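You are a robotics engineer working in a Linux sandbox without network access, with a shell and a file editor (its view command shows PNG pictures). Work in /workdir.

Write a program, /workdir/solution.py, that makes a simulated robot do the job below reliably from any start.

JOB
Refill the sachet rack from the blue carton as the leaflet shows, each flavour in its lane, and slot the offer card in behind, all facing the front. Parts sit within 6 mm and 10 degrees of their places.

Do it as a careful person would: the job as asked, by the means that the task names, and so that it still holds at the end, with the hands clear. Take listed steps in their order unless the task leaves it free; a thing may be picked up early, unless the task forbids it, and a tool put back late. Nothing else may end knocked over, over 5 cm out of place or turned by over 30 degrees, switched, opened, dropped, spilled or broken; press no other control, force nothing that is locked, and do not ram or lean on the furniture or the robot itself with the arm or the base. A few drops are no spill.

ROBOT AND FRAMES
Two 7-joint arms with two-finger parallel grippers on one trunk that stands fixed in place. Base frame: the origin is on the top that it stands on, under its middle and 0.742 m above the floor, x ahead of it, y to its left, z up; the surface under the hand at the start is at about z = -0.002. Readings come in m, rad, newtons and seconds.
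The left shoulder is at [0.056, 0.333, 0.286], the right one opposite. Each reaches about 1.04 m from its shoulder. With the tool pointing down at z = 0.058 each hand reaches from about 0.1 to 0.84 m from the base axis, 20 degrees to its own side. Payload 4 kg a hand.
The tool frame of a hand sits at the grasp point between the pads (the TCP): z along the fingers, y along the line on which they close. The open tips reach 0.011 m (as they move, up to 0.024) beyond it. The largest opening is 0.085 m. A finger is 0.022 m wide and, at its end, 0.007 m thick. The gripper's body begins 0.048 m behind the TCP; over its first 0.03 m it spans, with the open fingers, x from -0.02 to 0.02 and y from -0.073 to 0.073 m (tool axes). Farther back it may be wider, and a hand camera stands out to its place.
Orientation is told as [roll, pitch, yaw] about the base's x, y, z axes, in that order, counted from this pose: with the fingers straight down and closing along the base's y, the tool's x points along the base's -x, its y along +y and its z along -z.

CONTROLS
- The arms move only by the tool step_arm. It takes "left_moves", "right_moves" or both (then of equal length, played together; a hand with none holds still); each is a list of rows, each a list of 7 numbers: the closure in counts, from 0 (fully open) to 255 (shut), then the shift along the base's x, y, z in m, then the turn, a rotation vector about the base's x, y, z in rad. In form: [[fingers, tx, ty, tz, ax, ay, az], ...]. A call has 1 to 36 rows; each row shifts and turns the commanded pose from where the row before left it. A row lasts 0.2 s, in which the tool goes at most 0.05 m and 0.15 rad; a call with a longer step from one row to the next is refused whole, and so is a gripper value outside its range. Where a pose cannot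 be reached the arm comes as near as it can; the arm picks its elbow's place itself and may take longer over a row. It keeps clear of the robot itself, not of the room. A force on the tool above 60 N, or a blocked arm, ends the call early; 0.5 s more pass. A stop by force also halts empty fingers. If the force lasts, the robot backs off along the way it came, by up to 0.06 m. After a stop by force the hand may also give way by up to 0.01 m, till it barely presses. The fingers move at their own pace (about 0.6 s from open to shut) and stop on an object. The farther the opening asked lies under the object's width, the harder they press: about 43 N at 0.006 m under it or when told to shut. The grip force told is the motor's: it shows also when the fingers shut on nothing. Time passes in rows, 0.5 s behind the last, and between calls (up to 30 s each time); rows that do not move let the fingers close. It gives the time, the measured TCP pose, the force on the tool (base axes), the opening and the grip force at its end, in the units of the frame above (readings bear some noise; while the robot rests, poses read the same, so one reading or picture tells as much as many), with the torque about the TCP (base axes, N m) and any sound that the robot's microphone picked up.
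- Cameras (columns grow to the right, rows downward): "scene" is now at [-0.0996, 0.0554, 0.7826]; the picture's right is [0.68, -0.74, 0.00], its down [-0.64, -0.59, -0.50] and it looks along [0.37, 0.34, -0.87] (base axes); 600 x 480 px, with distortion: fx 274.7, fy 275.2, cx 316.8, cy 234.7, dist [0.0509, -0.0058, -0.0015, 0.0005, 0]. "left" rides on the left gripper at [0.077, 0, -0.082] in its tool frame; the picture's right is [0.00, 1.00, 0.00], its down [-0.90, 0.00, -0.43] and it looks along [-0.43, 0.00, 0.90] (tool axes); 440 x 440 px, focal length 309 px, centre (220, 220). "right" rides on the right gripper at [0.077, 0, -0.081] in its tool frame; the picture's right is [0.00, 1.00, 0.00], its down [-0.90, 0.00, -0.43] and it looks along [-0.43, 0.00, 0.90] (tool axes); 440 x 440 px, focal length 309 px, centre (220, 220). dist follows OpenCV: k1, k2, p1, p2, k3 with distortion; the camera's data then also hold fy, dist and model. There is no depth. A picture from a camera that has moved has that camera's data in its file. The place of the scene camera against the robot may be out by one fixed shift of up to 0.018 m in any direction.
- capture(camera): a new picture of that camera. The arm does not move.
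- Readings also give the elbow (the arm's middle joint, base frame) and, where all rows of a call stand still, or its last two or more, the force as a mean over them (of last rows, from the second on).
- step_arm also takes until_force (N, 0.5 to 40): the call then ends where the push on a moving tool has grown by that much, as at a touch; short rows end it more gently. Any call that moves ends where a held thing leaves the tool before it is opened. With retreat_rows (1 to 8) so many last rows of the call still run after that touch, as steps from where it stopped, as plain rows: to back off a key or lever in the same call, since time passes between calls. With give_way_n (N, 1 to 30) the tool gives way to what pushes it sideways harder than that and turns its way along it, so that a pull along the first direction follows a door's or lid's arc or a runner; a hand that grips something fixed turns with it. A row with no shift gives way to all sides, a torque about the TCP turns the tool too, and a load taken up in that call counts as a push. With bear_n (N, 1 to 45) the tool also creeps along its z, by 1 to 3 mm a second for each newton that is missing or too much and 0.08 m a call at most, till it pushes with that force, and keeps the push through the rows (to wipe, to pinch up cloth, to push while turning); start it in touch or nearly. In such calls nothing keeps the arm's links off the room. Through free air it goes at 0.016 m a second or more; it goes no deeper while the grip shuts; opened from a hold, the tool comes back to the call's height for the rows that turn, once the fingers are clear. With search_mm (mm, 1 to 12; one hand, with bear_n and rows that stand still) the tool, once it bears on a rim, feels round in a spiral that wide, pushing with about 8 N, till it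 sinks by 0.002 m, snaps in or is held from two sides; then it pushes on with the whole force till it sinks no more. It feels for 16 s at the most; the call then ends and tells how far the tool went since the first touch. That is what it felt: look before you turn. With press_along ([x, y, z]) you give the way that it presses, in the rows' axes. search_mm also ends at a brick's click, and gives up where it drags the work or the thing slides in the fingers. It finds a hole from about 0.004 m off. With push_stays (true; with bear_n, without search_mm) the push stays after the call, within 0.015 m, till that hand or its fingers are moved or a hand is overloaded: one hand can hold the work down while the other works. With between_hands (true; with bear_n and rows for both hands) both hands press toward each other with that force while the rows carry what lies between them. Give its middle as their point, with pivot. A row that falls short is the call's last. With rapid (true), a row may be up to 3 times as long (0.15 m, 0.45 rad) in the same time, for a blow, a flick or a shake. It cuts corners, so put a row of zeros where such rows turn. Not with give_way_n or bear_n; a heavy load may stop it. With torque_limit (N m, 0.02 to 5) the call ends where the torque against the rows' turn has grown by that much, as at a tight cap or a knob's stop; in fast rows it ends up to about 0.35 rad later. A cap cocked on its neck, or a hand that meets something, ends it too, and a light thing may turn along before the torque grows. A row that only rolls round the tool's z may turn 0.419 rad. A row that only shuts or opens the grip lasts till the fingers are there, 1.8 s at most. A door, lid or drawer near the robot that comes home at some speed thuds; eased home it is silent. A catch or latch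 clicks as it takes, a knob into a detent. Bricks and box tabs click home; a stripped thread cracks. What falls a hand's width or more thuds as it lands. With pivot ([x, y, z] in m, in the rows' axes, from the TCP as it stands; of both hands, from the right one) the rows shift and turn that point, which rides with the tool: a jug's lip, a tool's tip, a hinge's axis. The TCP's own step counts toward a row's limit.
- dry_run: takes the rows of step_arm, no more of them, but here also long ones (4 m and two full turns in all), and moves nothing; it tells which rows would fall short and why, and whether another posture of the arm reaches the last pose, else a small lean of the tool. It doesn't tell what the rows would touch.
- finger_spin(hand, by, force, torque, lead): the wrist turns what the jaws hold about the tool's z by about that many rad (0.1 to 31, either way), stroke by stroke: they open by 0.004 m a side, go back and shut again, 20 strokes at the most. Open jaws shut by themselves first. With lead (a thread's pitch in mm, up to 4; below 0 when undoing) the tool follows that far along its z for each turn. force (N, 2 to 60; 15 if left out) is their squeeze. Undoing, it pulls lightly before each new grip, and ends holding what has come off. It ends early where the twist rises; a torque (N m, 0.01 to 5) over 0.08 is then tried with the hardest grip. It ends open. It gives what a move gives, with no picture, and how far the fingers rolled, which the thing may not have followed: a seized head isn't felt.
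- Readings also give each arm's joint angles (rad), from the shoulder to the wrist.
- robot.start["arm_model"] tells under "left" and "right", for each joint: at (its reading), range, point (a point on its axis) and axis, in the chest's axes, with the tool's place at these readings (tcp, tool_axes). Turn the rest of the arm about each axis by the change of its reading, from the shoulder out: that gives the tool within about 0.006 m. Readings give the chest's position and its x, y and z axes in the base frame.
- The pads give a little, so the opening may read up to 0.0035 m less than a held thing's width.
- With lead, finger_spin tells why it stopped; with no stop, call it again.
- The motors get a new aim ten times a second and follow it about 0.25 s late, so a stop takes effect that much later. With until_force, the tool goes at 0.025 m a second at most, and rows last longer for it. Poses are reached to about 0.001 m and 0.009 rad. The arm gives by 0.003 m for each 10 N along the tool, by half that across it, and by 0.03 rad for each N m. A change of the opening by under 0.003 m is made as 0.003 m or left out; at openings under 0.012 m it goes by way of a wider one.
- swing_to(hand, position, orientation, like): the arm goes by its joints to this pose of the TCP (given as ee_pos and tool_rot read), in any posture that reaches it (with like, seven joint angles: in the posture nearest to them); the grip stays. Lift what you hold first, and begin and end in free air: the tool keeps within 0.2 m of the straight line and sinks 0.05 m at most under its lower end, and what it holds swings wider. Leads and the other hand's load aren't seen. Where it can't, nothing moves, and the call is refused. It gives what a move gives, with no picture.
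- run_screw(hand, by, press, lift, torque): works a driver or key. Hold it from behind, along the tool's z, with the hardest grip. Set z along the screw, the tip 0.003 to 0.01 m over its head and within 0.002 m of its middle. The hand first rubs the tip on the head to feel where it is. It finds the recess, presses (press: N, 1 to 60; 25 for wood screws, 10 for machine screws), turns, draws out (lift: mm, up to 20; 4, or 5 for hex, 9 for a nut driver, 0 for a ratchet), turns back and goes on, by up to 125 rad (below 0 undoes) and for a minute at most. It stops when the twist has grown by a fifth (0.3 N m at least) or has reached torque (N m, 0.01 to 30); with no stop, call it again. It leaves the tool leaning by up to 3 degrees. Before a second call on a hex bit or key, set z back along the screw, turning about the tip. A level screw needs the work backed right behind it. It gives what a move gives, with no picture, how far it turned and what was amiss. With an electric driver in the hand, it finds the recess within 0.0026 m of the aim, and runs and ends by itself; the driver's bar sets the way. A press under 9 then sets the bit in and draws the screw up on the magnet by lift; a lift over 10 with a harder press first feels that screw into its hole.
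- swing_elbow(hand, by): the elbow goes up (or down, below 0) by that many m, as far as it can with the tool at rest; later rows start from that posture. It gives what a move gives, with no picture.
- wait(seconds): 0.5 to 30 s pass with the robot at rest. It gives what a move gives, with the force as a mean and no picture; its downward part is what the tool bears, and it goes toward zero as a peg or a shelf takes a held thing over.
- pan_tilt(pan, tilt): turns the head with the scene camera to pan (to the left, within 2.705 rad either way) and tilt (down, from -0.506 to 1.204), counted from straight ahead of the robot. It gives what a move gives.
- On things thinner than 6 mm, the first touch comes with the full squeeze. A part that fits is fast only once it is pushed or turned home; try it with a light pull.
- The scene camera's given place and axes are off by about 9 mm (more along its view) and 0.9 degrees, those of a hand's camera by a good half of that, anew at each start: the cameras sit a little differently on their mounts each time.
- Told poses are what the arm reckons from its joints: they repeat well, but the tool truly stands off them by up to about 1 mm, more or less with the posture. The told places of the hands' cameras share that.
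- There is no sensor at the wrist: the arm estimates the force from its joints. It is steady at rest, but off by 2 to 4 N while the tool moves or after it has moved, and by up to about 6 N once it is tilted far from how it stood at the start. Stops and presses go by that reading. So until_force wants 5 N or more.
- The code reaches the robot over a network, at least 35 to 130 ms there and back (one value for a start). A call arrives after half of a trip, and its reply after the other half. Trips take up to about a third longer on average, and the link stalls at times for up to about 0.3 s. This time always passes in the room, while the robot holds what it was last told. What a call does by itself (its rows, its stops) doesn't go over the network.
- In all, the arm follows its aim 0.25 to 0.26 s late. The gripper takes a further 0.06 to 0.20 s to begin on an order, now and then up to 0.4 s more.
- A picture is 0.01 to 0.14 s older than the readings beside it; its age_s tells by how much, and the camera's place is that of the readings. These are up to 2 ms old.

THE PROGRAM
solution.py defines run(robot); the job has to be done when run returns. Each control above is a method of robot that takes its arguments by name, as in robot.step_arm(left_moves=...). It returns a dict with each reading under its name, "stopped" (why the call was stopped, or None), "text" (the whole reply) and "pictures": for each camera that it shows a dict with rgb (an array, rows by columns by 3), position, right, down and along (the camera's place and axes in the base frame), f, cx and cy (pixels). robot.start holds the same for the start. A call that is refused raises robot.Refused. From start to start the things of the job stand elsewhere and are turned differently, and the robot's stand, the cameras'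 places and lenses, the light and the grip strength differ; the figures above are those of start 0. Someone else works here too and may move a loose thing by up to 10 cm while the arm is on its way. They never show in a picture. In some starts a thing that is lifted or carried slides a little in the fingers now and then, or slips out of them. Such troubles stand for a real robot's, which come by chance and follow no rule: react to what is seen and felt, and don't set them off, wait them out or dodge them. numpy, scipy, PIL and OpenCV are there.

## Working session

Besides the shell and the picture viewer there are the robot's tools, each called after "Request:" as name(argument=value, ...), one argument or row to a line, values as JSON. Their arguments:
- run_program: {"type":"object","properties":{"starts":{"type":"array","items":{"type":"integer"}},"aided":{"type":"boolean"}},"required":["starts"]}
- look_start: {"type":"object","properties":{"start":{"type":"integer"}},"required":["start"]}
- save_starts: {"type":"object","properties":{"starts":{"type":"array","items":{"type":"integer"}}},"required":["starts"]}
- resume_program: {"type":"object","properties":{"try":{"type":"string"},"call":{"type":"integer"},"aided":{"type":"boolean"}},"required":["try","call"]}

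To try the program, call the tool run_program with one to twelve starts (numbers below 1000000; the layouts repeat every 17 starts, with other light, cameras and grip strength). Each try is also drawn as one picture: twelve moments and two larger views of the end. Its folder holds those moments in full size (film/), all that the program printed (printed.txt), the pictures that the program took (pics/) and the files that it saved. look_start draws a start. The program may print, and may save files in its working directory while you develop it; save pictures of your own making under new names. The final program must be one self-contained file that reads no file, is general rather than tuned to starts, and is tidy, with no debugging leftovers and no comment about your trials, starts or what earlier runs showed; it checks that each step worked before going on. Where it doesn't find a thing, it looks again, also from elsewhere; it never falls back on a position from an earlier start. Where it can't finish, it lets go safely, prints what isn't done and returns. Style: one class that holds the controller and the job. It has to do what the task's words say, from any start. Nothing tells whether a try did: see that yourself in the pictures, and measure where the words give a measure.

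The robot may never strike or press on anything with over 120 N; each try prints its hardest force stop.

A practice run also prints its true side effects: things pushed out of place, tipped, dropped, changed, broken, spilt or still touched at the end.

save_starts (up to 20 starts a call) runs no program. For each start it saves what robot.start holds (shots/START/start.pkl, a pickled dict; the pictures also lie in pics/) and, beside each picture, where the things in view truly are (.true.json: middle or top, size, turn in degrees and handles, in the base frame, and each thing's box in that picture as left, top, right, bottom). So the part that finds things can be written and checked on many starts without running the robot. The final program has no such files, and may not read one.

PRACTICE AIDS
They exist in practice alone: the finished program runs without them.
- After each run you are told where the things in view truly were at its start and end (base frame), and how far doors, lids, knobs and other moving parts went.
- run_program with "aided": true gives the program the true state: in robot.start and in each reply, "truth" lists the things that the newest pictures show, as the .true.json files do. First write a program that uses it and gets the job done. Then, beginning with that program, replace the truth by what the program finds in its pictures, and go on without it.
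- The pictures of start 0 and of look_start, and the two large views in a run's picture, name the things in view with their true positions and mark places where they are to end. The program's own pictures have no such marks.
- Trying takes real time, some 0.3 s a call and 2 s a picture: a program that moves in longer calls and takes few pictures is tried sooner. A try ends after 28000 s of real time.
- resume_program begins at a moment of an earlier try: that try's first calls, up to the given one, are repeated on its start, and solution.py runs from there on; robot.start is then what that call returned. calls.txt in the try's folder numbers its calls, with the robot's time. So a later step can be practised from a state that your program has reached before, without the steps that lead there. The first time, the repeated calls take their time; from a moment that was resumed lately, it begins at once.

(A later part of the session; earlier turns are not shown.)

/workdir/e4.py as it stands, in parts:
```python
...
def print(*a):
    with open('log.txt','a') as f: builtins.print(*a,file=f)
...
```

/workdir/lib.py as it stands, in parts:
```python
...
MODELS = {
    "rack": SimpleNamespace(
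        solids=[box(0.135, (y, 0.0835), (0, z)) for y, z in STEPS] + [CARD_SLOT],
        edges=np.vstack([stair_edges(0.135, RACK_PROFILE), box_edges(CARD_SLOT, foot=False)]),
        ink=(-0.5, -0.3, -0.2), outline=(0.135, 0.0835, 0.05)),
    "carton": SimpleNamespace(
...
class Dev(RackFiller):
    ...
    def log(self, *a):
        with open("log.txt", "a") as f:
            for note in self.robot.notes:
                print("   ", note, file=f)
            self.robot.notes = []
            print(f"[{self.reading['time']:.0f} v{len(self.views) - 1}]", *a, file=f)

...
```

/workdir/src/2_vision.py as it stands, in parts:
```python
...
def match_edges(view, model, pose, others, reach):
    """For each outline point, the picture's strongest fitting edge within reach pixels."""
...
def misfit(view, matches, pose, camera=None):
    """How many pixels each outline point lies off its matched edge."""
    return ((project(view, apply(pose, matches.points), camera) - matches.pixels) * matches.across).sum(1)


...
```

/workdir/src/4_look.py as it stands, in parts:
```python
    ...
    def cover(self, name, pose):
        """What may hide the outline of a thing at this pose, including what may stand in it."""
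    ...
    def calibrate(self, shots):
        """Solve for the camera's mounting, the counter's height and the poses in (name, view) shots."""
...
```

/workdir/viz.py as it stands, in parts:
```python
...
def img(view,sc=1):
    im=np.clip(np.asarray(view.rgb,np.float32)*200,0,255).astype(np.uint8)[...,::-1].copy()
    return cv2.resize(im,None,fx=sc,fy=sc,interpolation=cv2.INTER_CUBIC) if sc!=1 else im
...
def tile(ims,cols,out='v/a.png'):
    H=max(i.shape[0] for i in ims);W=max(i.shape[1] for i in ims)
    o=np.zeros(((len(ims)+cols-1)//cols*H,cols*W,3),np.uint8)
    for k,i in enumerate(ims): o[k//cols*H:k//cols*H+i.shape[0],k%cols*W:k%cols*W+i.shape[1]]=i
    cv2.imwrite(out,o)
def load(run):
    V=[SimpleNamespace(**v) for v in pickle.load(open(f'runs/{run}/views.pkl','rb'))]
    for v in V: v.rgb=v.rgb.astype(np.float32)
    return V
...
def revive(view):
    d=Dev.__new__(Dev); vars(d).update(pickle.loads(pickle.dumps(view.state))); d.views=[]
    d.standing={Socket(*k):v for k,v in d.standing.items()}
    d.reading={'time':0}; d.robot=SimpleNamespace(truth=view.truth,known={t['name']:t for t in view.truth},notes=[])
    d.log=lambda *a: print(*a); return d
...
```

View /workdir/v/a.png

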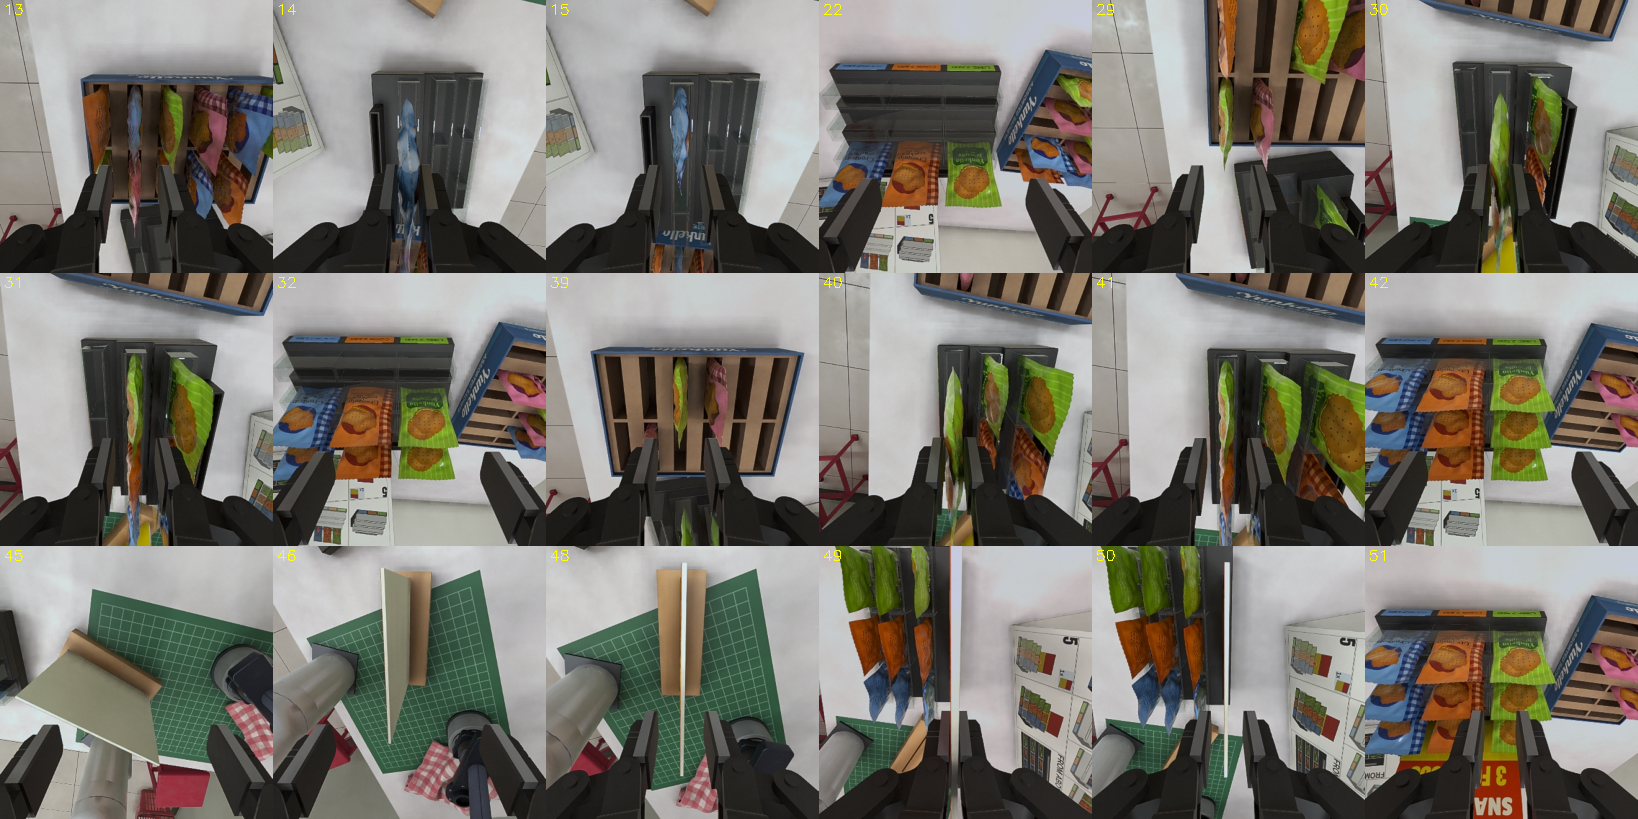

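Request:
run_program(
  starts=[12,13,14,15,16,17,18,19,21,22,23,24],
  aided=true,
)

```text
start 12: the program ran to its end; ended at 314 s after 184 calls; force stops 0; side effects: none; picture: runs/010_start12/film.png
truly, at the start (base frame, m): sachet rack middle [0.336, 0.339, 0.06], turned -134.0 degrees; corn cracker sachet middle [0.558, 0.612, 0.065], turned -147.0 degrees; lime biscuit sachet middle [0.486, 0.565, 0.065], turned -147.0 degrees; sea salt cracker sachet middle [0.58, 0.578, 0.065], turned 33.0 degrees; lime biscuit sachet middle [0.602, 0.545, 0.065], turned -147.0 degrees; corn cracker sachet middle [0.53, 0.498, 0.065], turned 33.0 degrees; sea salt cracker sachet middle [0.552, 0.465, 0.065], turned -147.0 degrees; sea salt cracker sachet middle [0.645, 0.478, 0.065], turned -147.0 degrees; corn cracker sachet middle [0.573, 0.431, 0.065], turned -147.0 degrees; lime biscuit sachet middle [0.667, 0.444, 0.065], turned 33.0 degrees; offer card middle [0.075, 0.177, 0.105], turned -145.0 degrees; plum cracker sachet middle [0.508, 0.532, 0.065], turned -147.0 degrees; sachet rack leaflet middle [0.598, 0.077, 0.132], turned -153.0 degrees; plum cracker sachet middle [0.624, 0.511, 0.065], turned -147.0 degrees; blue refill carton middle [0.577, 0.505, 0.03], turned -147.0 degrees; card holder middle [0.073, 0.179, 0.014], turned -145.0 degrees
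truly, at the end (base frame, m): sachet rack middle [0.336, 0.339, 0.06], turned -134.0 degrees; corn cracker sachet middle [0.558, 0.612, 0.065], turned -147.0 degrees; lime biscuit sachet middle [0.388, 0.41, 0.111], turned -134.0 degrees; sea salt cracker sachet middle [0.3, 0.254, 0.131], turned -134.0 degrees; lime biscuit sachet middle [0.355, 0.441, 0.091], turned -134.0 degrees; corn cracker sachet middle [0.36, 0.316, 0.131], turned -134.0 degrees; sea salt cracker sachet middle [0.268, 0.283, 0.111], turned -134.0 degrees; sea salt cracker sachet middle [0.235, 0.316, 0.091], turned -134.0 degrees; corn cracker sachet middle [0.328, 0.348, 0.111], turned -134.0 degrees; lime biscuit sachet middle [0.421, 0.379, 0.131], turned -134.0 degrees; offer card middle [0.388, 0.288, 0.169], turned -134.0 degrees; plum cracker sachet middle [0.295, 0.379, 0.091], turned -134.0 degrees; blue refill carton middle [0.577, 0.505, 0.03], turned -147.0 degrees; plum cracker sachet middle [0.624, 0.511, 0.065], turned -147.0 degrees; card holder middle [0.074, 0.179, 0.014], turned -145.0 degrees

start 13: the program ran to its end; ended at 331 s after 195 calls; force stops 0; side effects: none; picture: runs/010_start13/film.png
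truly, at the start (base frame, m): sachet rack middle [0.394, 0.296, 0.055], turned -139.0 degrees; corn cracker sachet middle [0.567, 0.601, 0.059], turned -147.0 degrees; lime biscuit sachet middle [0.495, 0.554, 0.059], turned -147.0 degrees; sea salt cracker sachet middle [0.589, 0.568, 0.059], turned 33.0 degrees; lime biscuit sachet middle [0.61, 0.534, 0.059], turned -147.0 degrees; corn cracker sachet middle [0.538, 0.487, 0.059], turned 33.0 degrees; sea salt cracker sachet middle [0.56, 0.454, 0.059], turned -147.0 degrees; sea salt cracker sachet middle [0.654, 0.467, 0.059], turned -147.0 degrees; corn cracker sachet middle [0.582, 0.42, 0.059], turned -147.0 degrees; lime biscuit sachet middle [0.676, 0.434, 0.059], turned 33.0 degrees; offer card middle [0.136, 0.183, 0.1], turned -158.0 degrees; plum cracker sachet middle [0.517, 0.521, 0.059], turned -147.0 degrees; sachet rack leaflet middle [0.555, 0.076, 0.126], turned -147.0 degrees; blue refill carton middle [0.585, 0.494, 0.025], turned -147.0 degrees; plum cracker sachet middle [0.632, 0.501, 0.059], turned -147.0 degrees; card holder middle [0.136, 0.184, 0.009], turned -158.0 degrees
truly, at the end (base frame, m): sachet rack middle [0.394, 0.296, 0.055], turned -139.0 degrees; corn cracker sachet middle [0.354, 0.338, 0.085], turned -139.0 degrees; lime biscuit sachet middle [0.451, 0.36, 0.105], turned -139.0 degrees; sea salt cracker sachet middle [0.35, 0.214, 0.125], turned -139.0 degrees; lime biscuit sachet middle [0.421, 0.398, 0.085], turned -140.0 degrees; corn cracker sachet middle [0.416, 0.268, 0.125], turned -139.0 degrees; sea salt cracker sachet middle [0.319, 0.248, 0.105], turned -139.0 degrees; sea salt cracker sachet middle [0.291, 0.284, 0.085], turned -140.0 degrees; corn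 cracker sachet middle [0.387, 0.304, 0.105], turned -139.0 degrees; lime biscuit sachet middle [0.498, 0.336, 0.146], turned -133.0 degrees; offer card middle [0.444, 0.241, 0.164], turned -138.0 degrees; plum cracker sachet middle [0.517, 0.52, 0.059], turned -148.0 degrees; blue refill carton middle [0.586, 0.492, 0.025], turned -148.0 degrees; plum cracker sachet middle [0.633, 0.498, 0.059], turned -148.0 degrees; card holder middle [0.136, 0.184, 0.009], turned -160.0 degrees; sachet rack leaflet middle [0.555, 0.076, 0.126], turned -147.0 degrees

start 14: the program ran to its end; ended at 324 s after 183 calls; force stops 0; side effects: none; picture: runs/010_start14/film.png
truly, at the start (base frame, m): sachet rack middle [0.362, 0.332, 0.056], turned -143.0 degrees; corn cracker sachet middle [0.511, 0.667, 0.06], turned -140.0 degrees; lime biscuit sachet middle [0.445, 0.612, 0.06], turned -140.0 degrees; sea salt cracker sachet middle [0.537, 0.636, 0.06], turned 40.0 degrees; lime biscuit sachet middle [0.562, 0.606, 0.06], turned -140.0 degrees; corn cracker sachet middle [0.496, 0.55, 0.06], turned 40.0 degrees; sea salt cracker sachet middle [0.522, 0.52, 0.06], turned -140.0 degrees; sea salt cracker sachet middle [0.614, 0.544, 0.06], turned -140.0 degrees; corn cracker sachet middle [0.548, 0.489, 0.06], turned -140.0 degrees; lime biscuit sachet middle [0.639, 0.513, 0.06], turned 40.0 degrees; offer card middle [0.085, 0.16, 0.101], turned -171.0 degrees; plum cracker sachet middle [0.471, 0.581, 0.06], turned -140.0 degrees; plum cracker sachet middle [0.588, 0.575, 0.06], turned -140.0 degrees; blue refill carton middle [0.542, 0.563, 0.026], turned -140.0 degrees; sachet rack leaflet middle [0.583, 0.116, 0.127], turned -135.0 degrees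; card holder middle [0.085, 0.162, 0.01], turned -171.0 degrees
truly, at the end (base frame, m): sachet rack middle [0.362, 0.332, 0.056], turned -143.0 degrees; corn cracker sachet middle [0.328, 0.378, 0.086], turned -143.0 degrees; lime biscuit sachet middle [0.422, 0.394, 0.106], turned -143.0 degrees; sea salt cracker sachet middle [0.312, 0.252, 0.126], turned -143.0 degrees; lime biscuit sachet middle [0.396, 0.43, 0.086], turned -143.0 degrees; corn cracker sachet middle [0.382, 0.304, 0.126], turned -143.0 degrees; sea salt cracker sachet middle [0.285, 0.291, 0.106], turned -143.0 degrees; sea salt cracker sachet middle [0.258, 0.326, 0.086], turned -143.0 degrees; corn cracker sachet middle [0.353, 0.342, 0.106], turned -143.0 degrees; lime biscuit sachet middle [0.452, 0.357, 0.126], turned -143.0 degrees; offer card middle [0.406, 0.272, 0.165], turned -143.0 degrees; plum cracker sachet middle [0.471, 0.581, 0.06], turned -140.0 degrees; blue refill carton middle [0.542, 0.563, 0.026], turned -140.0 degrees; plum cracker sachet middle [0.588, 0.575, 0.06], turned -140.0 degrees

start 15: the program ran to its end; ended at 321 s after 183 calls; force stops 0; side effects: none; picture: runs/010_start15/film.png
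truly, at the start (base frame, m): sachet rack middle [0.36, 0.352, 0.058], turned -128.0 degrees; corn cracker sachet middle [0.48, 0.709, 0.063], turned -135.0 degrees; lime biscuit sachet middle [0.42, 0.647, 0.063], turned -135.0 degrees; sea salt cracker sachet middle [0.509, 0.681, 0.063], turned 45.0 degrees; lime biscuit sachet middle [0.537, 0.653, 0.063], turned -135.0 degrees; corn cracker sachet middle [0.477, 0.591, 0.063], turned 45.0 degrees; sea salt cracker sachet middle [0.506, 0.563, 0.063], turned -135.0 degrees; sea salt cracker sachet middle [0.595, 0.597, 0.063], turned -135.0 degrees; corn cracker sachet middle [0.534, 0.535, 0.063], turned -135.0 degrees; lime biscuit sachet middle [0.623, 0.569, 0.063], turned 45.0 degrees; offer card middle [0.112, 0.221, 0.103], turned -139.0 degrees; plum cracker sachet middle [0.449, 0.619, 0.063], turned -135.0 degrees; plum cracker sachet middle [0.566, 0.625, 0.063], turned -135.0 degrees; blue refill carton middle [0.522, 0.608, 0.028], turned -135.0 degrees; sachet rack leaflet middle [0.634, 0.169, 0.13], turned -122.0 degrees
truly, at the end (base frame, m): sachet rack middle [0.36, 0.352, 0.058], turned -128.0 degrees; corn cracker sachet middle [0.313, 0.387, 0.089], turned -128.0 degrees; lime biscuit sachet middle [0.402, 0.428, 0.109], turned -128.0 degrees; sea salt cracker sachet middle [0.333, 0.263, 0.129], turned -128.0 degrees; lime biscuit sachet middle [0.368, 0.456, 0.089], turned -128.0 degrees; corn cracker sachet middle [0.386, 0.332, 0.129], turned -128.0 degrees; sea salt cracker sachet middle [0.297, 0.291, 0.109], turned -128.0 degrees; sea salt cracker sachet middle [0.261, 0.318, 0.089], turned -128.0 degrees; corn cracker sachet middle [0.349, 0.359, 0.109], turned -128.0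 degrees; lime biscuit sachet middle [0.439, 0.4, 0.129], turned -128.0 degrees; offer card middle [0.418, 0.306, 0.167], turned -128.0 degrees; plum cracker sachet middle [0.449, 0.619, 0.063], turned -135.0 degrees; blue refill carton middle [0.522, 0.608, 0.028], turned -135.0 degrees; plum cracker sachet middle [0.566, 0.625, 0.063], turned -135.0 degrees; card holder middle [0.11, 0.223, 0.012], turned -139.0 degrees

start 16: the program ran to its end; ended at 233 s after 144 calls; force stops 0; side effects: none; picture: runs/010_start16/film.png
truly, at the start (base frame, m): sachet rack middle [0.303, 0.397, 0.055], turned -117.0 degrees; corn cracker sachet middle [0.398, 0.716, 0.06], turned -127.0 degrees; lime biscuit sachet middle [0.346, 0.648, 0.06], turned -127.0 degrees; sea salt cracker sachet middle [0.43, 0.692, 0.06], turned 53.0 degrees; lime biscuit sachet middle [0.462, 0.668, 0.06], turned -127.0 degrees; corn cracker sachet middle [0.41, 0.599, 0.06], turned 53.0 degrees; sea salt cracker sachet middle [0.442, 0.575, 0.06], turned -127.0 degrees; sea salt cracker sachet middle [0.526, 0.619, 0.06], turned -127.0 degrees; corn cracker sachet middle [0.474, 0.551, 0.06], turned -127.0 degrees; lime biscuit sachet middle [0.558, 0.595, 0.06], turned 53.0 degrees; offer card middle [0.128, 0.161, 0.1], turned -123.0 degrees; plum cracker sachet middle [0.378, 0.623, 0.06], turned -127.0 degrees; card holder middle [0.126, 0.162, 0.009], turned -123.0 degrees; sachet rack leaflet middle [0.651, 0.259, 0.127], turned -141.0 degrees; blue refill carton middle [0.452, 0.621, 0.025], turned -127.0 degrees; plum cracker sachet middle [0.494, 0.644, 0.06], turned -127.0 degrees
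truly, at the end (base frame, m): sachet rack middle [0.303, 0.397, 0.055], turned -117.0 degrees; sea salt cracker sachet middle [0.294, 0.306, 0.126], turned -117.0 degrees; corn cracker sachet middle [0.333, 0.382, 0.126], turned -117.0 degrees; sea salt cracker sachet middle [0.254, 0.324, 0.106], turned -117.0 degrees; sea salt cracker sachet middle [0.211, 0.344, 0.086], turned -117.0 degrees; corn cracker sachet middle [0.292, 0.402, 0.106], turned -117.0 degrees; lime biscuit sachet middle [0.373, 0.459, 0.126], turned -117.0 degrees; offer card middle [0.128, 0.161, 0.1], turned -123.0 degrees; card holder middle [0.126, 0.162, 0.009], turned -123.0 degrees; blue refill carton middle [0.452, 0.621, 0.025], turned -127.0 degrees

start 17: the program ran to its end; ended at 326 s after 183 calls; force stops 0; side effects: none; picture: runs/010_start17/film.png
truly, at the start (base frame, m): sachet rack middle [0.339, 0.402, 0.059], turned -123.0 degrees; corn cracker sachet middle [0.417, 0.717, 0.063], turned -129.0 degrees; lime biscuit sachet middle [0.363, 0.65, 0.063], turned -129.0 degrees; sea salt cracker sachet middle [0.448, 0.692, 0.063], turned 51.0 degrees; lime biscuit sachet middle [0.48, 0.667, 0.063], turned -129.0 degrees; corn cracker sachet middle [0.426, 0.6, 0.063], turned 51.0 degrees; sea salt cracker sachet middle [0.457, 0.575, 0.063], turned -129.0 degrees; sea salt cracker sachet middle [0.542, 0.617, 0.063], turned -129.0 degrees; corn cracker sachet middle [0.488, 0.55, 0.063], turned -129.0 degrees; lime biscuit sachet middle [0.573, 0.592, 0.063], turned 51.0 degrees; offer card middle [0.124, 0.149, 0.104], turned -133.0 degrees; sachet rack leaflet middle [0.596, 0.181, 0.13], turned -124.0 degrees; plum cracker sachet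 middle [0.395, 0.625, 0.063], turned -129.0 degrees; card holder middle [0.123, 0.15, 0.013], turned -133.0 degrees; blue refill carton middle [0.468, 0.621, 0.029], turned -129.0 degrees; plum cracker sachet middle [0.511, 0.642, 0.063], turned -129.0 degrees
truly, at the end (base frame, m): sachet rack middle [0.339, 0.402, 0.059], turned -123.0 degrees; lime biscuit sachet middle [0.375, 0.482, 0.109], turned -123.0 degrees; sea salt cracker sachet middle [0.321, 0.311, 0.13], turned -123.0 degrees; lime biscuit sachet middle [0.336, 0.505, 0.089], turned -123.0 degrees; corn cracker sachet middle [0.368, 0.385, 0.13], turned -123.0 degrees; sea salt cracker sachet middle [0.281, 0.333, 0.11], turned -123.0 degrees; sea salt cracker sachet middle [0.242, 0.359, 0.089], turned -122.0 degrees; corn cracker sachet middle [0.327, 0.408, 0.109], turned -123.0 degrees; lime biscuit sachet middle [0.414, 0.458, 0.129], turned -123.0 degrees; offer card middle [0.402, 0.363, 0.168], turned -123.0 degrees; plum cracker sachet middle [0.289, 0.432, 0.089], turned -123.0 degrees; blue refill carton middle [0.468, 0.621, 0.029], turned -129.0 degrees; plum cracker sachet middle [0.511, 0.642, 0.063], turned -129.0 degrees

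start 18: the program ran to its end; ended at 328 s after 186 calls; force stops 0; side effects: none; picture: runs/010_start18/film.png
truly, at the start (base frame, m): sachet rack middle [0.296, 0.449, 0.057], turned -138.0 degrees; corn cracker sachet middle [0.415, 0.739, 0.061], turned -132.0 degrees; lime biscuit sachet middle [0.357, 0.675, 0.061], turned -132.0 degrees; sea salt cracker sachet middle [0.444, 0.712, 0.061], turned 48.0 degrees; lime biscuit sachet middle [0.474, 0.685, 0.061], turned -132.0 degrees; corn cracker sachet middle [0.416, 0.621, 0.061], turned 48.0 degrees; sea salt cracker sachet middle [0.446, 0.595, 0.061], turned -132.0 degrees; sea salt cracker sachet middle [0.533, 0.632, 0.061], turned -132.0 degrees; corn cracker sachet middle [0.476, 0.568, 0.061], turned -132.0 degrees; lime biscuit sachet middle [0.563, 0.605, 0.061], turned 48.0 degrees; offer card middle [0.117, 0.194, 0.102], turned -123.0 degrees; plum cracker sachet middle [0.387, 0.648, 0.061], turned -132.0 degrees; plum cracker sachet middle [0.504, 0.659, 0.061], turned -132.0 degrees; blue refill carton middle [0.46, 0.64, 0.027], turned -132.0 degrees; sachet rack leaflet middle [0.611, 0.242, 0.128], turned -111.0 degrees; card holder middle [0.115, 0.195, 0.011], turned -123.0 degrees
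truly, at the end (base frame, m): sachet rack middle [0.296, 0.449, 0.057], turned -138.0 degrees; corn cracker sachet middle [0.257, 0.492, 0.087], turned -138.0 degrees; lime biscuit sachet middle [0.353, 0.517, 0.107], turned -138.0 degrees; sea salt cracker sachet middle [0.253, 0.367, 0.127], turned -138.0 degrees; lime biscuit sachet middle [0.321, 0.549, 0.087], turned -138.0 degrees; corn cracker sachet middle [0.319, 0.424, 0.127], turned -138.0 degrees; sea salt cracker sachet middle [0.224, 0.4, 0.108], turned -138.0 degrees; sea salt cracker sachet middle [0.192, 0.433, 0.087], turned -138.0 degrees; corn cracker sachet middle [0.287, 0.457, 0.108], turned -138.0 degrees; lime biscuit sachet middle [0.384, 0.483, 0.127], turned -138.0 degrees; offer card middle [0.345, 0.393, 0.166], turned -138.0 degrees; plum cracker sachet middle [0.386, 0.648, 0.061], turned -132.0 degrees; blue refill carton middle [0.46, 0.64, 0.027], turned -132.0 degrees; plum cracker sachet middle [0.503, 0.659, 0.061], turned -132.0 degrees

start 19: the program ran to its end; ended at 331 s after 191 calls; force stops 0; side effects: none; picture: runs/010_start19/film.png
truly, at the start (base frame, m): sachet rack middle [0.349, 0.399, 0.057], turned -125.0 degrees; corn cracker sachet middle [0.403, 0.746, 0.061], turned -126.0 degrees; lime biscuit sachet middle [0.352, 0.677, 0.061], turned -126.0 degrees; sea salt cracker sachet middle [0.435, 0.723, 0.061], turned 54.0 degrees; lime biscuit sachet middle [0.467, 0.699, 0.061], turned -126.0 degrees; corn cracker sachet middle [0.416, 0.63, 0.061], turned 54.0 degrees; sea salt cracker sachet middle [0.449, 0.606, 0.061], turned -126.0 degrees; sea salt cracker sachet middle [0.532, 0.651, 0.061], turned -126.0 degrees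; corn cracker sachet middle [0.481, 0.582, 0.061], turned -126.0 degrees; lime biscuit sachet middle [0.564, 0.628, 0.061], turned 54.0 degrees; offer card middle [0.183, 0.166, 0.102], turned -110.0 degrees; plum cracker sachet middle [0.384, 0.653, 0.061], turned -126.0 degrees; plum cracker sachet middle [0.5, 0.675, 0.061], turned -126.0 degrees; blue refill carton middle [0.458, 0.652, 0.027], turned -126.0 degrees; sachet rack leaflet middle [0.58, 0.178, 0.128], turned -120.0 degrees; card holder middle [0.181, 0.166, 0.011], turned -110.0 degrees
truly, at the end (base frame, m): sachet rack middle [0.349, 0.399, 0.057], turned -125.0 degrees; corn cracker sachet middle [0.402, 0.746, 0.061], turned -126.0 degrees; lime biscuit sachet middle [0.389, 0.479, 0.107], turned -124.0 degrees; sea salt cracker sachet middle [0.328, 0.31, 0.128], turned -125.0 degrees; lime biscuit sachet middle [0.351, 0.504, 0.087], turned -125.0 degrees; corn cracker sachet middle [0.378, 0.382, 0.128], turned -125.0 degrees; sea salt cracker sachet middle [0.289, 0.334, 0.108], turned -125.0 degrees; sea salt cracker sachet middle [0.252, 0.361, 0.087], turned -125.0 degrees; corn cracker sachet middle [0.338, 0.406, 0.107], turned -125.0 degrees; lime biscuit sachet middle [0.427, 0.454, 0.127], turned -125.0 degrees; offer card middle [0.404, 0.347, 0.186], turned -126.0 degrees; plum cracker sachet middle [0.301, 0.433, 0.087], turned -124.0 degrees; blue refill carton middle [0.458, 0.652, 0.027], turned -126.0 degrees; plum cracker sachet middle [0.499, 0.676, 0.061], turned -126.0 degrees; card holder middle [0.181, 0.166, 0.011], turned -108.0 degrees

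start 21: the program ran to its end; ended at 328 s after 183 calls; force stops 0; side effects: none; picture: runs/010_start21/film.png
truly, at the start (base frame, m): sachet rack middle [0.322, 0.37, 0.055], turned -131.0 degrees; corn cracker sachet middle [0.497, 0.66, 0.059], turned -140.0 degrees; lime biscuit sachet middle [0.431, 0.605, 0.059], turned -140.0 degrees; sea salt cracker sachet middle [0.522, 0.629, 0.059], turned 40.0 degrees; lime biscuit sachet middle [0.548, 0.599, 0.059], turned -140.0 degrees; corn cracker sachet middle [0.482, 0.544, 0.059], turned 40.0 degrees; sea salt cracker sachet middle [0.507, 0.513, 0.059], turned -140.0 degrees; sea salt cracker sachet middle [0.599, 0.537, 0.059], turned -140.0 degrees; corn cracker sachet middle [0.533, 0.482, 0.059], turned -140.0 degrees; lime biscuit sachet middle [0.625, 0.506, 0.059], turned 40.0 degrees; offer card middle [0.079, 0.193, 0.1], turned -149.0 degrees; sachet rack leaflet middle [0.515, 0.065, 0.126], turned -149.0 degrees; plum cracker sachet middle [0.456, 0.574, 0.059], turned -140.0 degrees; plum cracker sachet middle [0.573, 0.568, 0.059], turned -140.0 degrees; blue refill carton middle [0.528, 0.556, 0.025], turned -140.0 degrees; card holder middle [0.078, 0.195, 0.009], turned -149.0 degrees
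truly, at the end (base frame, m): sachet rack middle [0.322, 0.37, 0.055], turned -131.0 degrees; corn cracker sachet middle [0.277, 0.41, 0.085], turned -131.0 degrees; lime biscuit sachet middle [0.37, 0.444, 0.105], turned -131.0 degrees; sea salt cracker sachet middle [0.29, 0.283, 0.125], turned -131.0 degrees; lime biscuit sachet middle [0.336, 0.474, 0.085], turned -131.0 degrees; corn cracker sachet middle [0.347, 0.349, 0.125], turned -131.0 degrees; sea salt cracker sachet middle [0.257, 0.311, 0.105], turned -131.0 degrees; sea salt cracker sachet middle [0.22, 0.342, 0.085], turned -131.0 degrees; corn cracker sachet middle [0.312, 0.38, 0.105], turned -131.0 degrees; lime biscuit sachet middle [0.404, 0.414, 0.125], turned -131.0 degrees; offer card middle [0.376, 0.323, 0.164], turned -131.0 degrees; plum cracker sachet middle [0.456, 0.574, 0.059], turned -140.0 degrees; blue refill carton middle [0.528, 0.556, 0.025], turned -140.0 degrees; plum cracker sachet middle [0.574, 0.567, 0.059], turned -140.0 degrees; card holder middle [0.078, 0.195, 0.009], turned -149.0 degrees

start 22: the program ran to its end; ended at 324 s after 183 calls; force stops 0; side effects: none; picture: runs/010_start22/film.png
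truly, at the start (base frame, m): sachet rack middle [0.33, 0.409, 0.055], turned -130.0 degrees; corn cracker sachet middle [0.386, 0.731, 0.059], turned -125.0 degrees; lime biscuit sachet middle [0.337, 0.66, 0.059], turned -125.0 degrees; sea salt cracker sachet middle [0.419, 0.708, 0.059], turned 55.0 degrees; lime biscuit sachet middle [0.452, 0.685, 0.059], turned -125.0 degrees; corn cracker sachet middle [0.403, 0.614, 0.059], turned 55.0 degrees; sea salt cracker sachet middle [0.436, 0.591, 0.059], turned -125.0 degrees; sea salt cracker sachet middle [0.518, 0.639, 0.059], turned -125.0 degrees; corn cracker sachet middle [0.469, 0.569, 0.059], turned -125.0 degrees; lime biscuit sachet middle [0.551, 0.616, 0.059], turned 55.0 degrees; offer card middle [0.091, 0.161, 0.1], turned -111.0 degrees; sachet rack leaflet middle [0.537, 0.112, 0.126], turned -110.0 degrees; plum cracker sachet middle [0.37, 0.637, 0.059], turned -125.0 degrees; plum cracker sachet middle [0.485, 0.662, 0.059], turned -125.0 degrees; blue refill carton middle [0.444, 0.638, 0.025], turned -125.0 degrees; card holder middle [0.089, 0.162, 0.009], turned -111.0 degrees
truly, at the end (base frame, m): sachet rack middle [0.33, 0.409, 0.055], turned -130.0 degrees; corn cracker sachet middle [0.286, 0.446, 0.085], turned -130.0 degrees; lime biscuit sachet middle [0.376, 0.484, 0.105], turned -130.0 degrees; sea salt cracker sachet middle [0.299, 0.321, 0.125], turned -130.0 degrees; lime biscuit sachet middle [0.342, 0.514, 0.085], turned -130.0 degrees; corn cracker sachet middle [0.356, 0.388, 0.125], turned -130.0 degrees; sea salt cracker sachet middle [0.265, 0.35, 0.105], turned -130.0 degrees; sea salt cracker sachet middle [0.229, 0.379, 0.085], turned -130.0 degrees; corn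 cracker sachet middle [0.321, 0.418, 0.105], turned -130.0 degrees; lime biscuit sachet middle [0.412, 0.455, 0.125], turned -130.0 degrees; offer card middle [0.388, 0.359, 0.164], turned -130.0 degrees; plum cracker sachet middle [0.37, 0.637, 0.059], turned -125.0 degrees; blue refill carton middle [0.444, 0.638, 0.025], turned -125.0 degrees; plum cracker sachet middle [0.485, 0.662, 0.059], turned -125.0 degrees

start 23: the program ran to its end; ended at 317 s after 183 calls; force stops 0; side effects: none; picture: runs/010_start23/film.png
truly, at the start (base frame, m): sachet rack middle [0.326, 0.354, 0.053], turned -136.0 degrees; corn cracker sachet middle [0.446, 0.677, 0.058], turned -137.0 degrees; lime biscuit sachet middle [0.382, 0.619, 0.058], turned -137.0 degrees; sea salt cracker sachet middle [0.473, 0.648, 0.058], turned 43.0 degrees; lime biscuit sachet middle [0.5, 0.618, 0.058], turned -137.0 degrees; corn cracker sachet middle [0.437, 0.56, 0.058], turned 43.0 degrees; sea salt cracker sachet middle [0.464, 0.531, 0.058], turned -137.0 degrees; sea salt cracker sachet middle [0.554, 0.56, 0.058], turned -137.0 degrees; corn cracker sachet middle [0.491, 0.501, 0.058], turned -137.0 degrees; lime biscuit sachet middle [0.581, 0.53, 0.058], turned 43.0 degrees; offer card middle [0.116, 0.168, 0.098], turned -123.0 degrees; plum cracker sachet middle [0.41, 0.589, 0.058], turned -137.0 degrees; plum cracker sachet middle [0.527, 0.589, 0.058], turned -137.0 degrees; sachet rack leaflet middle [0.557, 0.136, 0.125], turned -125.0 degrees; blue refill carton middle [0.482, 0.575, 0.023], turned -137.0 degrees
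truly, at the end (base frame, m): sachet rack middle [0.326, 0.354, 0.053], turned -136.0 degrees; corn cracker sachet middle [0.285, 0.396, 0.084], turned -135.0 degrees; lime biscuit sachet middle [0.378, 0.423, 0.104], turned -136.0 degrees; sea salt cracker sachet middle [0.288, 0.27, 0.124], turned -136.0 degrees; lime biscuit sachet middle [0.346, 0.455, 0.084], turned -136.0 degrees; corn cracker sachet middle [0.349, 0.332, 0.124], turned -136.0 degrees; sea salt cracker sachet middle [0.256, 0.3, 0.104], turned -136.0 degrees; sea salt cracker sachet middle [0.222, 0.333, 0.084], turned -136.0 degrees; corn cracker sachet middle [0.317, 0.364, 0.104], turned -136.0 degrees; lime biscuit sachet middle [0.411, 0.393, 0.124], turned -136.0 degrees; offer card middle [0.377, 0.302, 0.162], turned -135.0 degrees; plum cracker sachet middle [0.41, 0.589, 0.058], turned -137.0 degrees; blue refill carton middle [0.482, 0.574, 0.023], turned -137.0 degrees; plum cracker sachet middle [0.526, 0.589, 0.058], turned -137.0 degrees; card holder middle [0.115, 0.169, 0.007], turned -123.0 degrees

start 24: the program ran to its end; ended at 212 s after 119 calls; force stops 0; side effects: none; picture: runs/010_start24/film.png
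truly, at the start (base frame, m): sachet rack middle [0.304, 0.375, 0.057], turned -117.0 degrees; corn cracker sachet middle [0.362, 0.742, 0.061], turned -122.0 degrees; lime biscuit sachet middle [0.316, 0.67, 0.061], turned -122.0 degrees; sea salt cracker sachet middle [0.395, 0.721, 0.061], turned 58.0 degrees; lime biscuit sachet middle [0.429, 0.7, 0.061], turned -122.0 degrees; corn cracker sachet middle [0.383, 0.627, 0.061], turned 58.0 degrees; sea salt cracker sachet middle [0.417, 0.606, 0.061], turned -122.0 degrees; sea salt cracker sachet middle [0.497, 0.657, 0.061], turned -122.0 degrees; corn cracker sachet middle [0.451, 0.584, 0.061], turned -122.0 degrees; lime biscuit sachet middle [0.531, 0.635, 0.061], turned 58.0 degrees; offer card middle [0.13, 0.157, 0.102], turned -136.0 degrees; plum cracker sachet middle [0.349, 0.648, 0.061], turned -122.0 degrees; sachet rack leaflet middle [0.525, 0.179, 0.128], turned -124.0 degrees; plum cracker sachet middle [0.463, 0.678, 0.061], turned -122.0 degrees; blue refill carton middle [0.423, 0.653, 0.027], turned -122.0 degrees; card holder middle [0.128, 0.159, 0.011], turned -136.0 degrees
truly, at the end (base frame, m): sachet rack middle [0.304, 0.375, 0.057], turned -117.0 degrees; corn cracker sachet middle [0.362, 0.742, 0.061], turned -122.0 degrees; lime biscuit sachet middle [0.331, 0.459, 0.107], turned -116.0 degrees; sea salt cracker sachet middle [0.295, 0.282, 0.127], turned -117.0 degrees; lime biscuit sachet middle [0.429, 0.7, 0.061], turned -122.0 degrees; corn cracker sachet middle [0.334, 0.361, 0.127], turned -117.0 degrees; sea salt cracker sachet middle [0.253, 0.301, 0.107], turned -116.0 degrees; sea salt cracker sachet middle [0.497, 0.657, 0.061], turned -122.0 degrees;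 corn cracker sachet middle [0.294, 0.379, 0.107], turned -116.0 degrees; lime biscuit sachet middle [0.373, 0.44, 0.127], turned -117.0 degrees; offer card middle [0.13, 0.157, 0.102], turned -136.0 degrees; plum cracker sachet middle [0.463, 0.678, 0.061], turned -122.0 degrees; blue refill carton middle [0.423, 0.653, 0.027], turned -122.0 degrees; plum cracker sachet middle [0.349, 0.648, 0.061], turned -122.0 degrees
```

```bash
cd /workdir && cat > summ.py <<'EOF'
import sys,glob,re
for d in sorted(glob.glob(f'runs/{sys.argv[1]}_start*'),key=lambda d:int(d.split('start')[1])):
    L=open(d+'/log.txt').read().splitlines()
    cal=[l for l in L if 'calibrated' in l]
    placed=[l for l in L if ' placed ' in l]
    num=lambda l:[float(x) for x in re.search(r'true-est \[(.*?)\]',l).group(1).split()]
    slides=[round(num(l)[2]) for l in L if ' above ' in l and 'true-est' in l and abs(num(l)[2])>3.5]
    print('==',d[5:],L[-1][:12],'placed',len(placed),'worst',max([max(map(abs,num(l))) for l in placed if 'true-est' in l],default=0),'slides',slides,re.sub(' +',' ',' '.join(re.findall(r'err (\[.*?\])',cal[-1]))) if cal else '', 'cal',len(cal))
    for l in L:
        if any(k in l for k in ('EVENT','TRACE','SOUND','limit','SAY')) or re.search(r'lower (?!0 0 )',l) or ('short' in l and l.endswith('[]') and len(sys.argv)>2): print('   ',re.sub(' +',' ',l)[:260])
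EOF
python3 summ.py 010 s
```

```text
== 010_start12 [314 v51] EN placed 10 worst 1.6 slides [] [-0.3 0.2 -0.7] [-0. -0.6 -0.7] cal 1
== 010_start13 [331 v50] EN placed 10 worst 21.2 slides [] [ 0.9 1.8 -0.7] [-0.7 0.8 -0.7] cal 1
    [121 v19] lower 0.003 0 0.0505 lime true-est [3.7 0.8 0.7] yaw 0.0 tilt 4
    [124 v19] lower -0.003 0 0.0484 lime true-est [4.3 0.1 0.8] yaw 0.0 tilt 5
     EVENT moved card holder [0.136, 0.184, 0.009] -158.0 -> [0.136, 0.184, 0.009] -160.0
    [314 v48] lower 0 0.002 0.0479 offe true-est [-1.1 -0.9 -2.2] yaw -0.2 tilt 0
    [318 v48] lower 0 -0.002 0.0479 offe true-est [-1. -0.2 -2.2] yaw -0.2 tilt 0
    [321 v48] lower 0.003 0 0.0476 offe true-est [-1.3 0.2 -1.9] yaw -0.2 tilt 0
    [324 v48] lower -0.003 0 0.0475 offe true-est [-0.8 -0.7 -1.8] yaw 0.3 tilt 0
== 010_start14 [324 v50] EN placed 10 worst 1.1 slides [-5] [ 0.7 -0. -1.1] [ 0.5 0.7 -1.1] cal 1
== 010_start15 [321 v50] EN placed 10 worst 1.5 slides [-5, -4] [-0.1 -0.2 0.3] [-0.2 -0.4 0.3] cal 1
    [296 v45] short [-0.008 0.023 -0. ] [-0.04 -0.05 0. ] [1.471, -0.565, 0.059, 2.248, 0.075, 1.382, -2.15] []
== 010_start16 [231 v34] EN placed 7 worst 2.4 slides [] [-0. 0.6 -1.3] [-0.7 0.3 -1.3] cal 1
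    [231 v34] TRACE File "solution.py", line 855, in run self.fill(pocket) File "solution.py", line 784, in fill grip = self.best_grip(SACHET, [route[0], stands, *route, self.seat(pocket)]) File "solution.py", line 733, in best_grip raise RuntimeError("no grip rea
== 010_start17 [326 v50] EN placed 10 worst 2.5 slides [-4] [-0.2 0.4 -0.6] [-1. 0.7 -0.6] cal 1
== 010_start18 [328 v51] EN placed 10 worst 1.6 slides [-4] [-0.2 -0.5 -1.4] [-1.1 -1. -1.4] cal 1
== 010_start19 [331 v50] EN placed 10 worst 20.4 slides [] [-0.9 -1.1 -0.4] [-0.6 -0. -0.4] cal 1
     EVENT moved card holder [0.181, 0.166, 0.011] -110.0 -> [0.181, 0.166, 0.011] -108.0
    [314 v48] lower 0 0.002 0.0465 offe true-est [ 0.7 1.1 -1.1] yaw 0.2 tilt 0
    [317 v48] lower 0 -0.002 0.0464 offe true-est [ 0. 0.5 -1. ] yaw 0.2 tilt 0
    [320 v48] lower 0.003 0 0.0468 offe true-est [ 0.7 0.7 -1.4] yaw 0.2 tilt 0
    [323 v48] lower -0.003 0 0.0465 offe true-est [ 0.4 0.5 -1.1] yaw 0.2 tilt 0
== 010_start21 [328 v50] EN placed 10 worst 2.7 slides [] [ 0. 0.3 -1. ] [ 0.6 0.9 -1. ] cal 1
    [302 v45] short [-0. 0.014 -0. ] [-0.04 -0.02 -0. ] [-0.276, -0.908, -0.365, 2.246, -0.38, 1.709, -0.56] []
== 010_start22 [324 v50] EN placed 10 worst 2.9 slides [] [ 0. -0.3 -0.8] [ 0.1 -0.3 -0.8] cal 1
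== 010_start23 [317 v50] EN placed 10 worst 1.5 slides [] [ 0.2 -0.4 -0. ] [ 0.3 0.9 -0. ] cal 1
== 010_start24 [212 v32] EN placed 6 worst 1.7 slides [] [ 0.2 0.2 -0.7] [-0.2 0.2 -0.7] cal 1
    [212 v32] TRACE File "solution.py", line 953, in run EXPERIMENT(dev) if "EXPERIMENT" in globals() else dev.run() File "solution.py", line 855, in run self.fill(pocket) File "solution.py", line 790, in fill raise RuntimeError("no pinch") RuntimeError: no pinch
```

```bash
cd /workdir && for k in 12 13 19; do grep -h calibrated runs/010_start$k/log.txt | tr -s ' '; done; grep -h "sachet.*plum true" runs/010_start{12,17,19}/log.txt | cut -c1-50; echo; tail -12 runs/010_start24/log.txt | tr -s ' '| cut -c1-170; echo; tail -8 runs/010_start16/log.txt | tr -s ' '| cut -c1-170; echo; grep -A12 "holder err \[.*yaw" runs/010_start19/log.txt | tail -13 | tr -s ' '| cut -c1-170; echo; sed -n '/v18\] track/,/lower 0.003/p' runs/010_start13/log.txt | tr -s ' '| cut -c1-170
```

```text
[35 v12] calibrated [ 0.1 -1.1 -0.4 -0.7 -1.3 -0. -0.2] [1. 1. 1. 0.98 0.73 1. 0.76 0.92] err [-0.3 0.2 -0.7] yaw -0.26 err [-0. -0.6 -0.7] yaw -0.29
[34 v11] calibrated [ 1.2 0.1 1. 0.1 -1.6 2.7 -0.7] [1. 1. 0.99 0.94 0.72 1. 0.49 0.88] err [ 0.9 1.8 -0.7] yaw -0.94 err [-0.7 0.8 -0.7] yaw -1.41
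[34 v11] calibrated [ 0.2 0.2 -1.6 -0.1 1.8 -0.9 -0.4] [0.9 0.99 1. 1. 0.67 1. 1. 0.95] err [-0.9 -1.1 -0.4] yaw 0.82 err [-0.6 -0. -0.4] yaw 0.83
[35 v12] sachet corn 0.48 0.07 0.03 plum true-est 
[35 v12] sachet plum 0.45 0.08 0.04 plum true-est 
[35 v11] sachet corn 0.33 0.08 0.03 plum true-est 
[35 v11] sachet plum 0.42 0.09 0.04 plum true-est 
[34 v11] sachet corn 0.19 0.07 0.03 plum true-est 
[34 v11] sachet plum 0.19 0.08 0.04 plum true-est 

[191 v29] track rack 0.97 41.0 [-0.1 1.3 0. ] err [ 0.1 1.6 -0.7] yaw 0.97
[192 v29] above lime true-est [-0.7 -0.2 -0.1] yaw 0.2 tilt 1
 STOP stopped in row 17 (left hand): the force on the tool changed F [1.1, 0.3, 1.1]
[196 v29] short [-0. -0. -0.002] [0. 0. 0.] [-1.29, 0.443, -1.107, 2.171, 0.541, 0.84, -1.271] 
[196 v29] lower 0 0 0.0004 lime true-est [ 0.3 0.1 -0.2] yaw 0.2 tilt 1
[199 v30] placed lime true-est [-0.5 -0.9 0.2] yaw 0.1 tilt 0
[203 v31] grip 0.51 [-0.96 0.3 ]
[208 v32] track carton 0.9 35.4 [ 1.1 -0.2 0. ] err [ 1. -0.1 -0.7] yaw 0.24
 STOP stopped in row 7 (left hand): the force on the tool changed F [0.4, -2.4, -0.1]
[212 v32] short [ 0.001 -0.001 -0.003] [-0. 0. 0.] [-1.072, 1.227, -1.161, 0.963, 0.84, 1.662, -0.801] 
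[212 v32] TRACE File "solution.py", line 953, in run EXPERIMENT(dev) if "EXPERIMENT" in globals() else dev.run() File "solution.py", line 855, in run self.fill(pocket) Fi
[212 v32] END cpu 6.1

[223 v33] track rack 1.0 3.0 [-0.3 0.2 0. ] err [-0.3 0.7 -1.3] yaw -0.25
[224 v33] above sea true-est [ 1.7 0.4 -0.2] yaw 0.4 tilt 0
 STOP stopped in row 17 (left hand): the force on the tool changed F [0.6, 0.8, 0.1]
[229 v33] short [-0. 0.001 -0.004] [ 0. -0. 0.] [-2.714, -0.38, -1.892, 2.447, -0.534, 0.96, 0.157] 
[229 v33] lower 0 0 0.0017 sea true-est [0.8 0.2 0.1] yaw 0.4 tilt 0
[231 v34] placed sea true-est [ 2.3 -0.1 1.8] yaw 0.3 tilt 0
[231 v34] TRACE File "solution.py", line 855, in run self.fill(pocket) File "solution.py", line 784, in fill grip = self.best_grip(SACHET, [route[0], stands, *route, self
[231 v34] END cpu 6.3

[295 v46] holder err [-2.2 -1.7 -0.4] yaw 1.46
[295 v46] card offe true-est [ 1.6 1.7 -0.2] yaw -1.7 tilt 1 [array([0.23, 3.23]), array([ 0.72, 27.93]), array([ 0.84, 22.02])]
[295 v46] grip 0.0 [-1. 0.]
 EVENT moved card holder [0.181, 0.166, 0.011] -110.0 -> [0.181, 0.166, 0.011] -108.0
[302 v47] pinch 0.0027 31.2 offe true-est [ 2.3 0.6 -0.7] yaw 0.1 tilt 1
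[307 v48] track rack 0.35 1.0 [0.9 0. 0. ] err [ 0. -1.1 -0.4] yaw 0.81
[308 v48] above offe true-est [ 0.5 0.3 -1.6] yaw 0.1 tilt 0
 STOP stopped in row 8 (left hand): the force on the tool changed F [-0.5, -0.7, -0.2]
[311 v48] short [ 0. 0.001 -0.049] [-0. 0. -0.] [-0.665, 0.18, -0.686, 1.747, 0.12, 1.257, -1.025] 
[311 v48] lower 0 0 0.0467 offe true-est [ 0.5 -0.1 -1.3] yaw 0.2 tilt 0
[312 v48] above offe true-est [ 1.1 0.4 -1.1] yaw 0.2 tilt 0
 STOP stopped in row 7 (left hand): the force on the tool changed F [0.6, 0.4, 0.9]
[314 v48] short [-0. 0. -0.049] [ 0. -0. 0.] [-0.651, 0.182, -0.672, 1.744, 0.117, 1.257, -1.023] 

[100 v18] track carton 0.68 17.0 [1.2 1.6 0. ] err [ 0.9 1. -0.7] yaw -0.09
[106 v18] pinch 0.0124 12.5 lime true-est [ 1.4 -0.5 -1.1] yaw 0.3 tilt 1
[115 v19] track rack 1.0 16.7 [-0.7 -2.9 0. ] err [ 0.3 -1.2 -0.7] yaw -0.95
[116 v19] above lime true-est [ 1.9 1.2 -0.1] yaw -0.2 tilt 1
 STOP stopped in row 7 (left hand): the force on the tool changed F [0.7, 0.0, 0.1]
[118 v19] short [-0.001 0. -0.053] [ 0. -0. -0.] [-0.431, 0.433, -0.623, 1.695, 0.272, 1.103, 2.168] 
[118 v19] lower 0 0 0.0514 lime true-est [ 3.4 0. -0.2] yaw -0.3 tilt 2
[119 v19] above lime true-est [3.3 0.4 0.4] yaw 0.1 tilt 2
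 STOP stopped in row 8 (left hand): the force on the tool changed F [0.3, -0.4, 0.3]
[121 v19] short [ 0.001 0. -0.052] [0. 0. 0.] [-0.426, 0.428, -0.625, 1.705, 0.274, 1.098, 2.161] 
[121 v19] lower 0.003 0 0.0505 lime true-est [3.7 0.8 0.7] yaw 0.0 tilt 4
```

```bash
cd /workdir && cat > t6.py <<'EOF'
from viz import *
import sys
def shots_of(run):
    V=load(run); import re
    i=int(re.search(r'v(\d+)\] calibrated',open(f'runs/{run}/log.txt').read()).group(1))
    d=revive(V[i]); d.robot.known={t['name']:t for v in V[:i+1] for t in v.truth}
    return V,d,[('carton',v) for v in V[i-7:i-3]]+[('rack',v) for v in V[i-3:i+1]]
if __name__=='__main__':
    V,d,shots=shots_of(sys.argv[1]); d.calibrate(shots); ims=[]
    print(shots[0][1].focal,shots[0][1].centre,shots[0][1].dist)
    for n,v in shots:
        p=d.things[n]; im=img(v); m=match_edges(v,MODELS[n],p,d.cover(n,p),3); r=misfit(v,m,p)
        for q,f,a,e in zip(m.pixels,m.found,m.across,r): cv2.line(im,tuple(q.astype(int)),tuple((q+a*e*15).astype(int)),(0,255,0) if f else (0,0,255))
        ims.append(im)
    tile(ims,4)
EOF
python3 t6.py 010_start13
```

```text
snaps [1.0, 0.98, 1.0, 0.98, 0.74, 1.0, 0.93, 0.87]
calibrated [ 1.2  0.1  1.   0.1 -1.6  2.7 -0.7] [1.   1.   0.99 0.94 0.72 1.   0.49 0.88] err [ 0.9  1.8 -0.7] yaw -0.94 err [-0.7  0.8 -0.7] yaw -1.41
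[308.9 308.9] [219.5 219.5] (0, 0)
```

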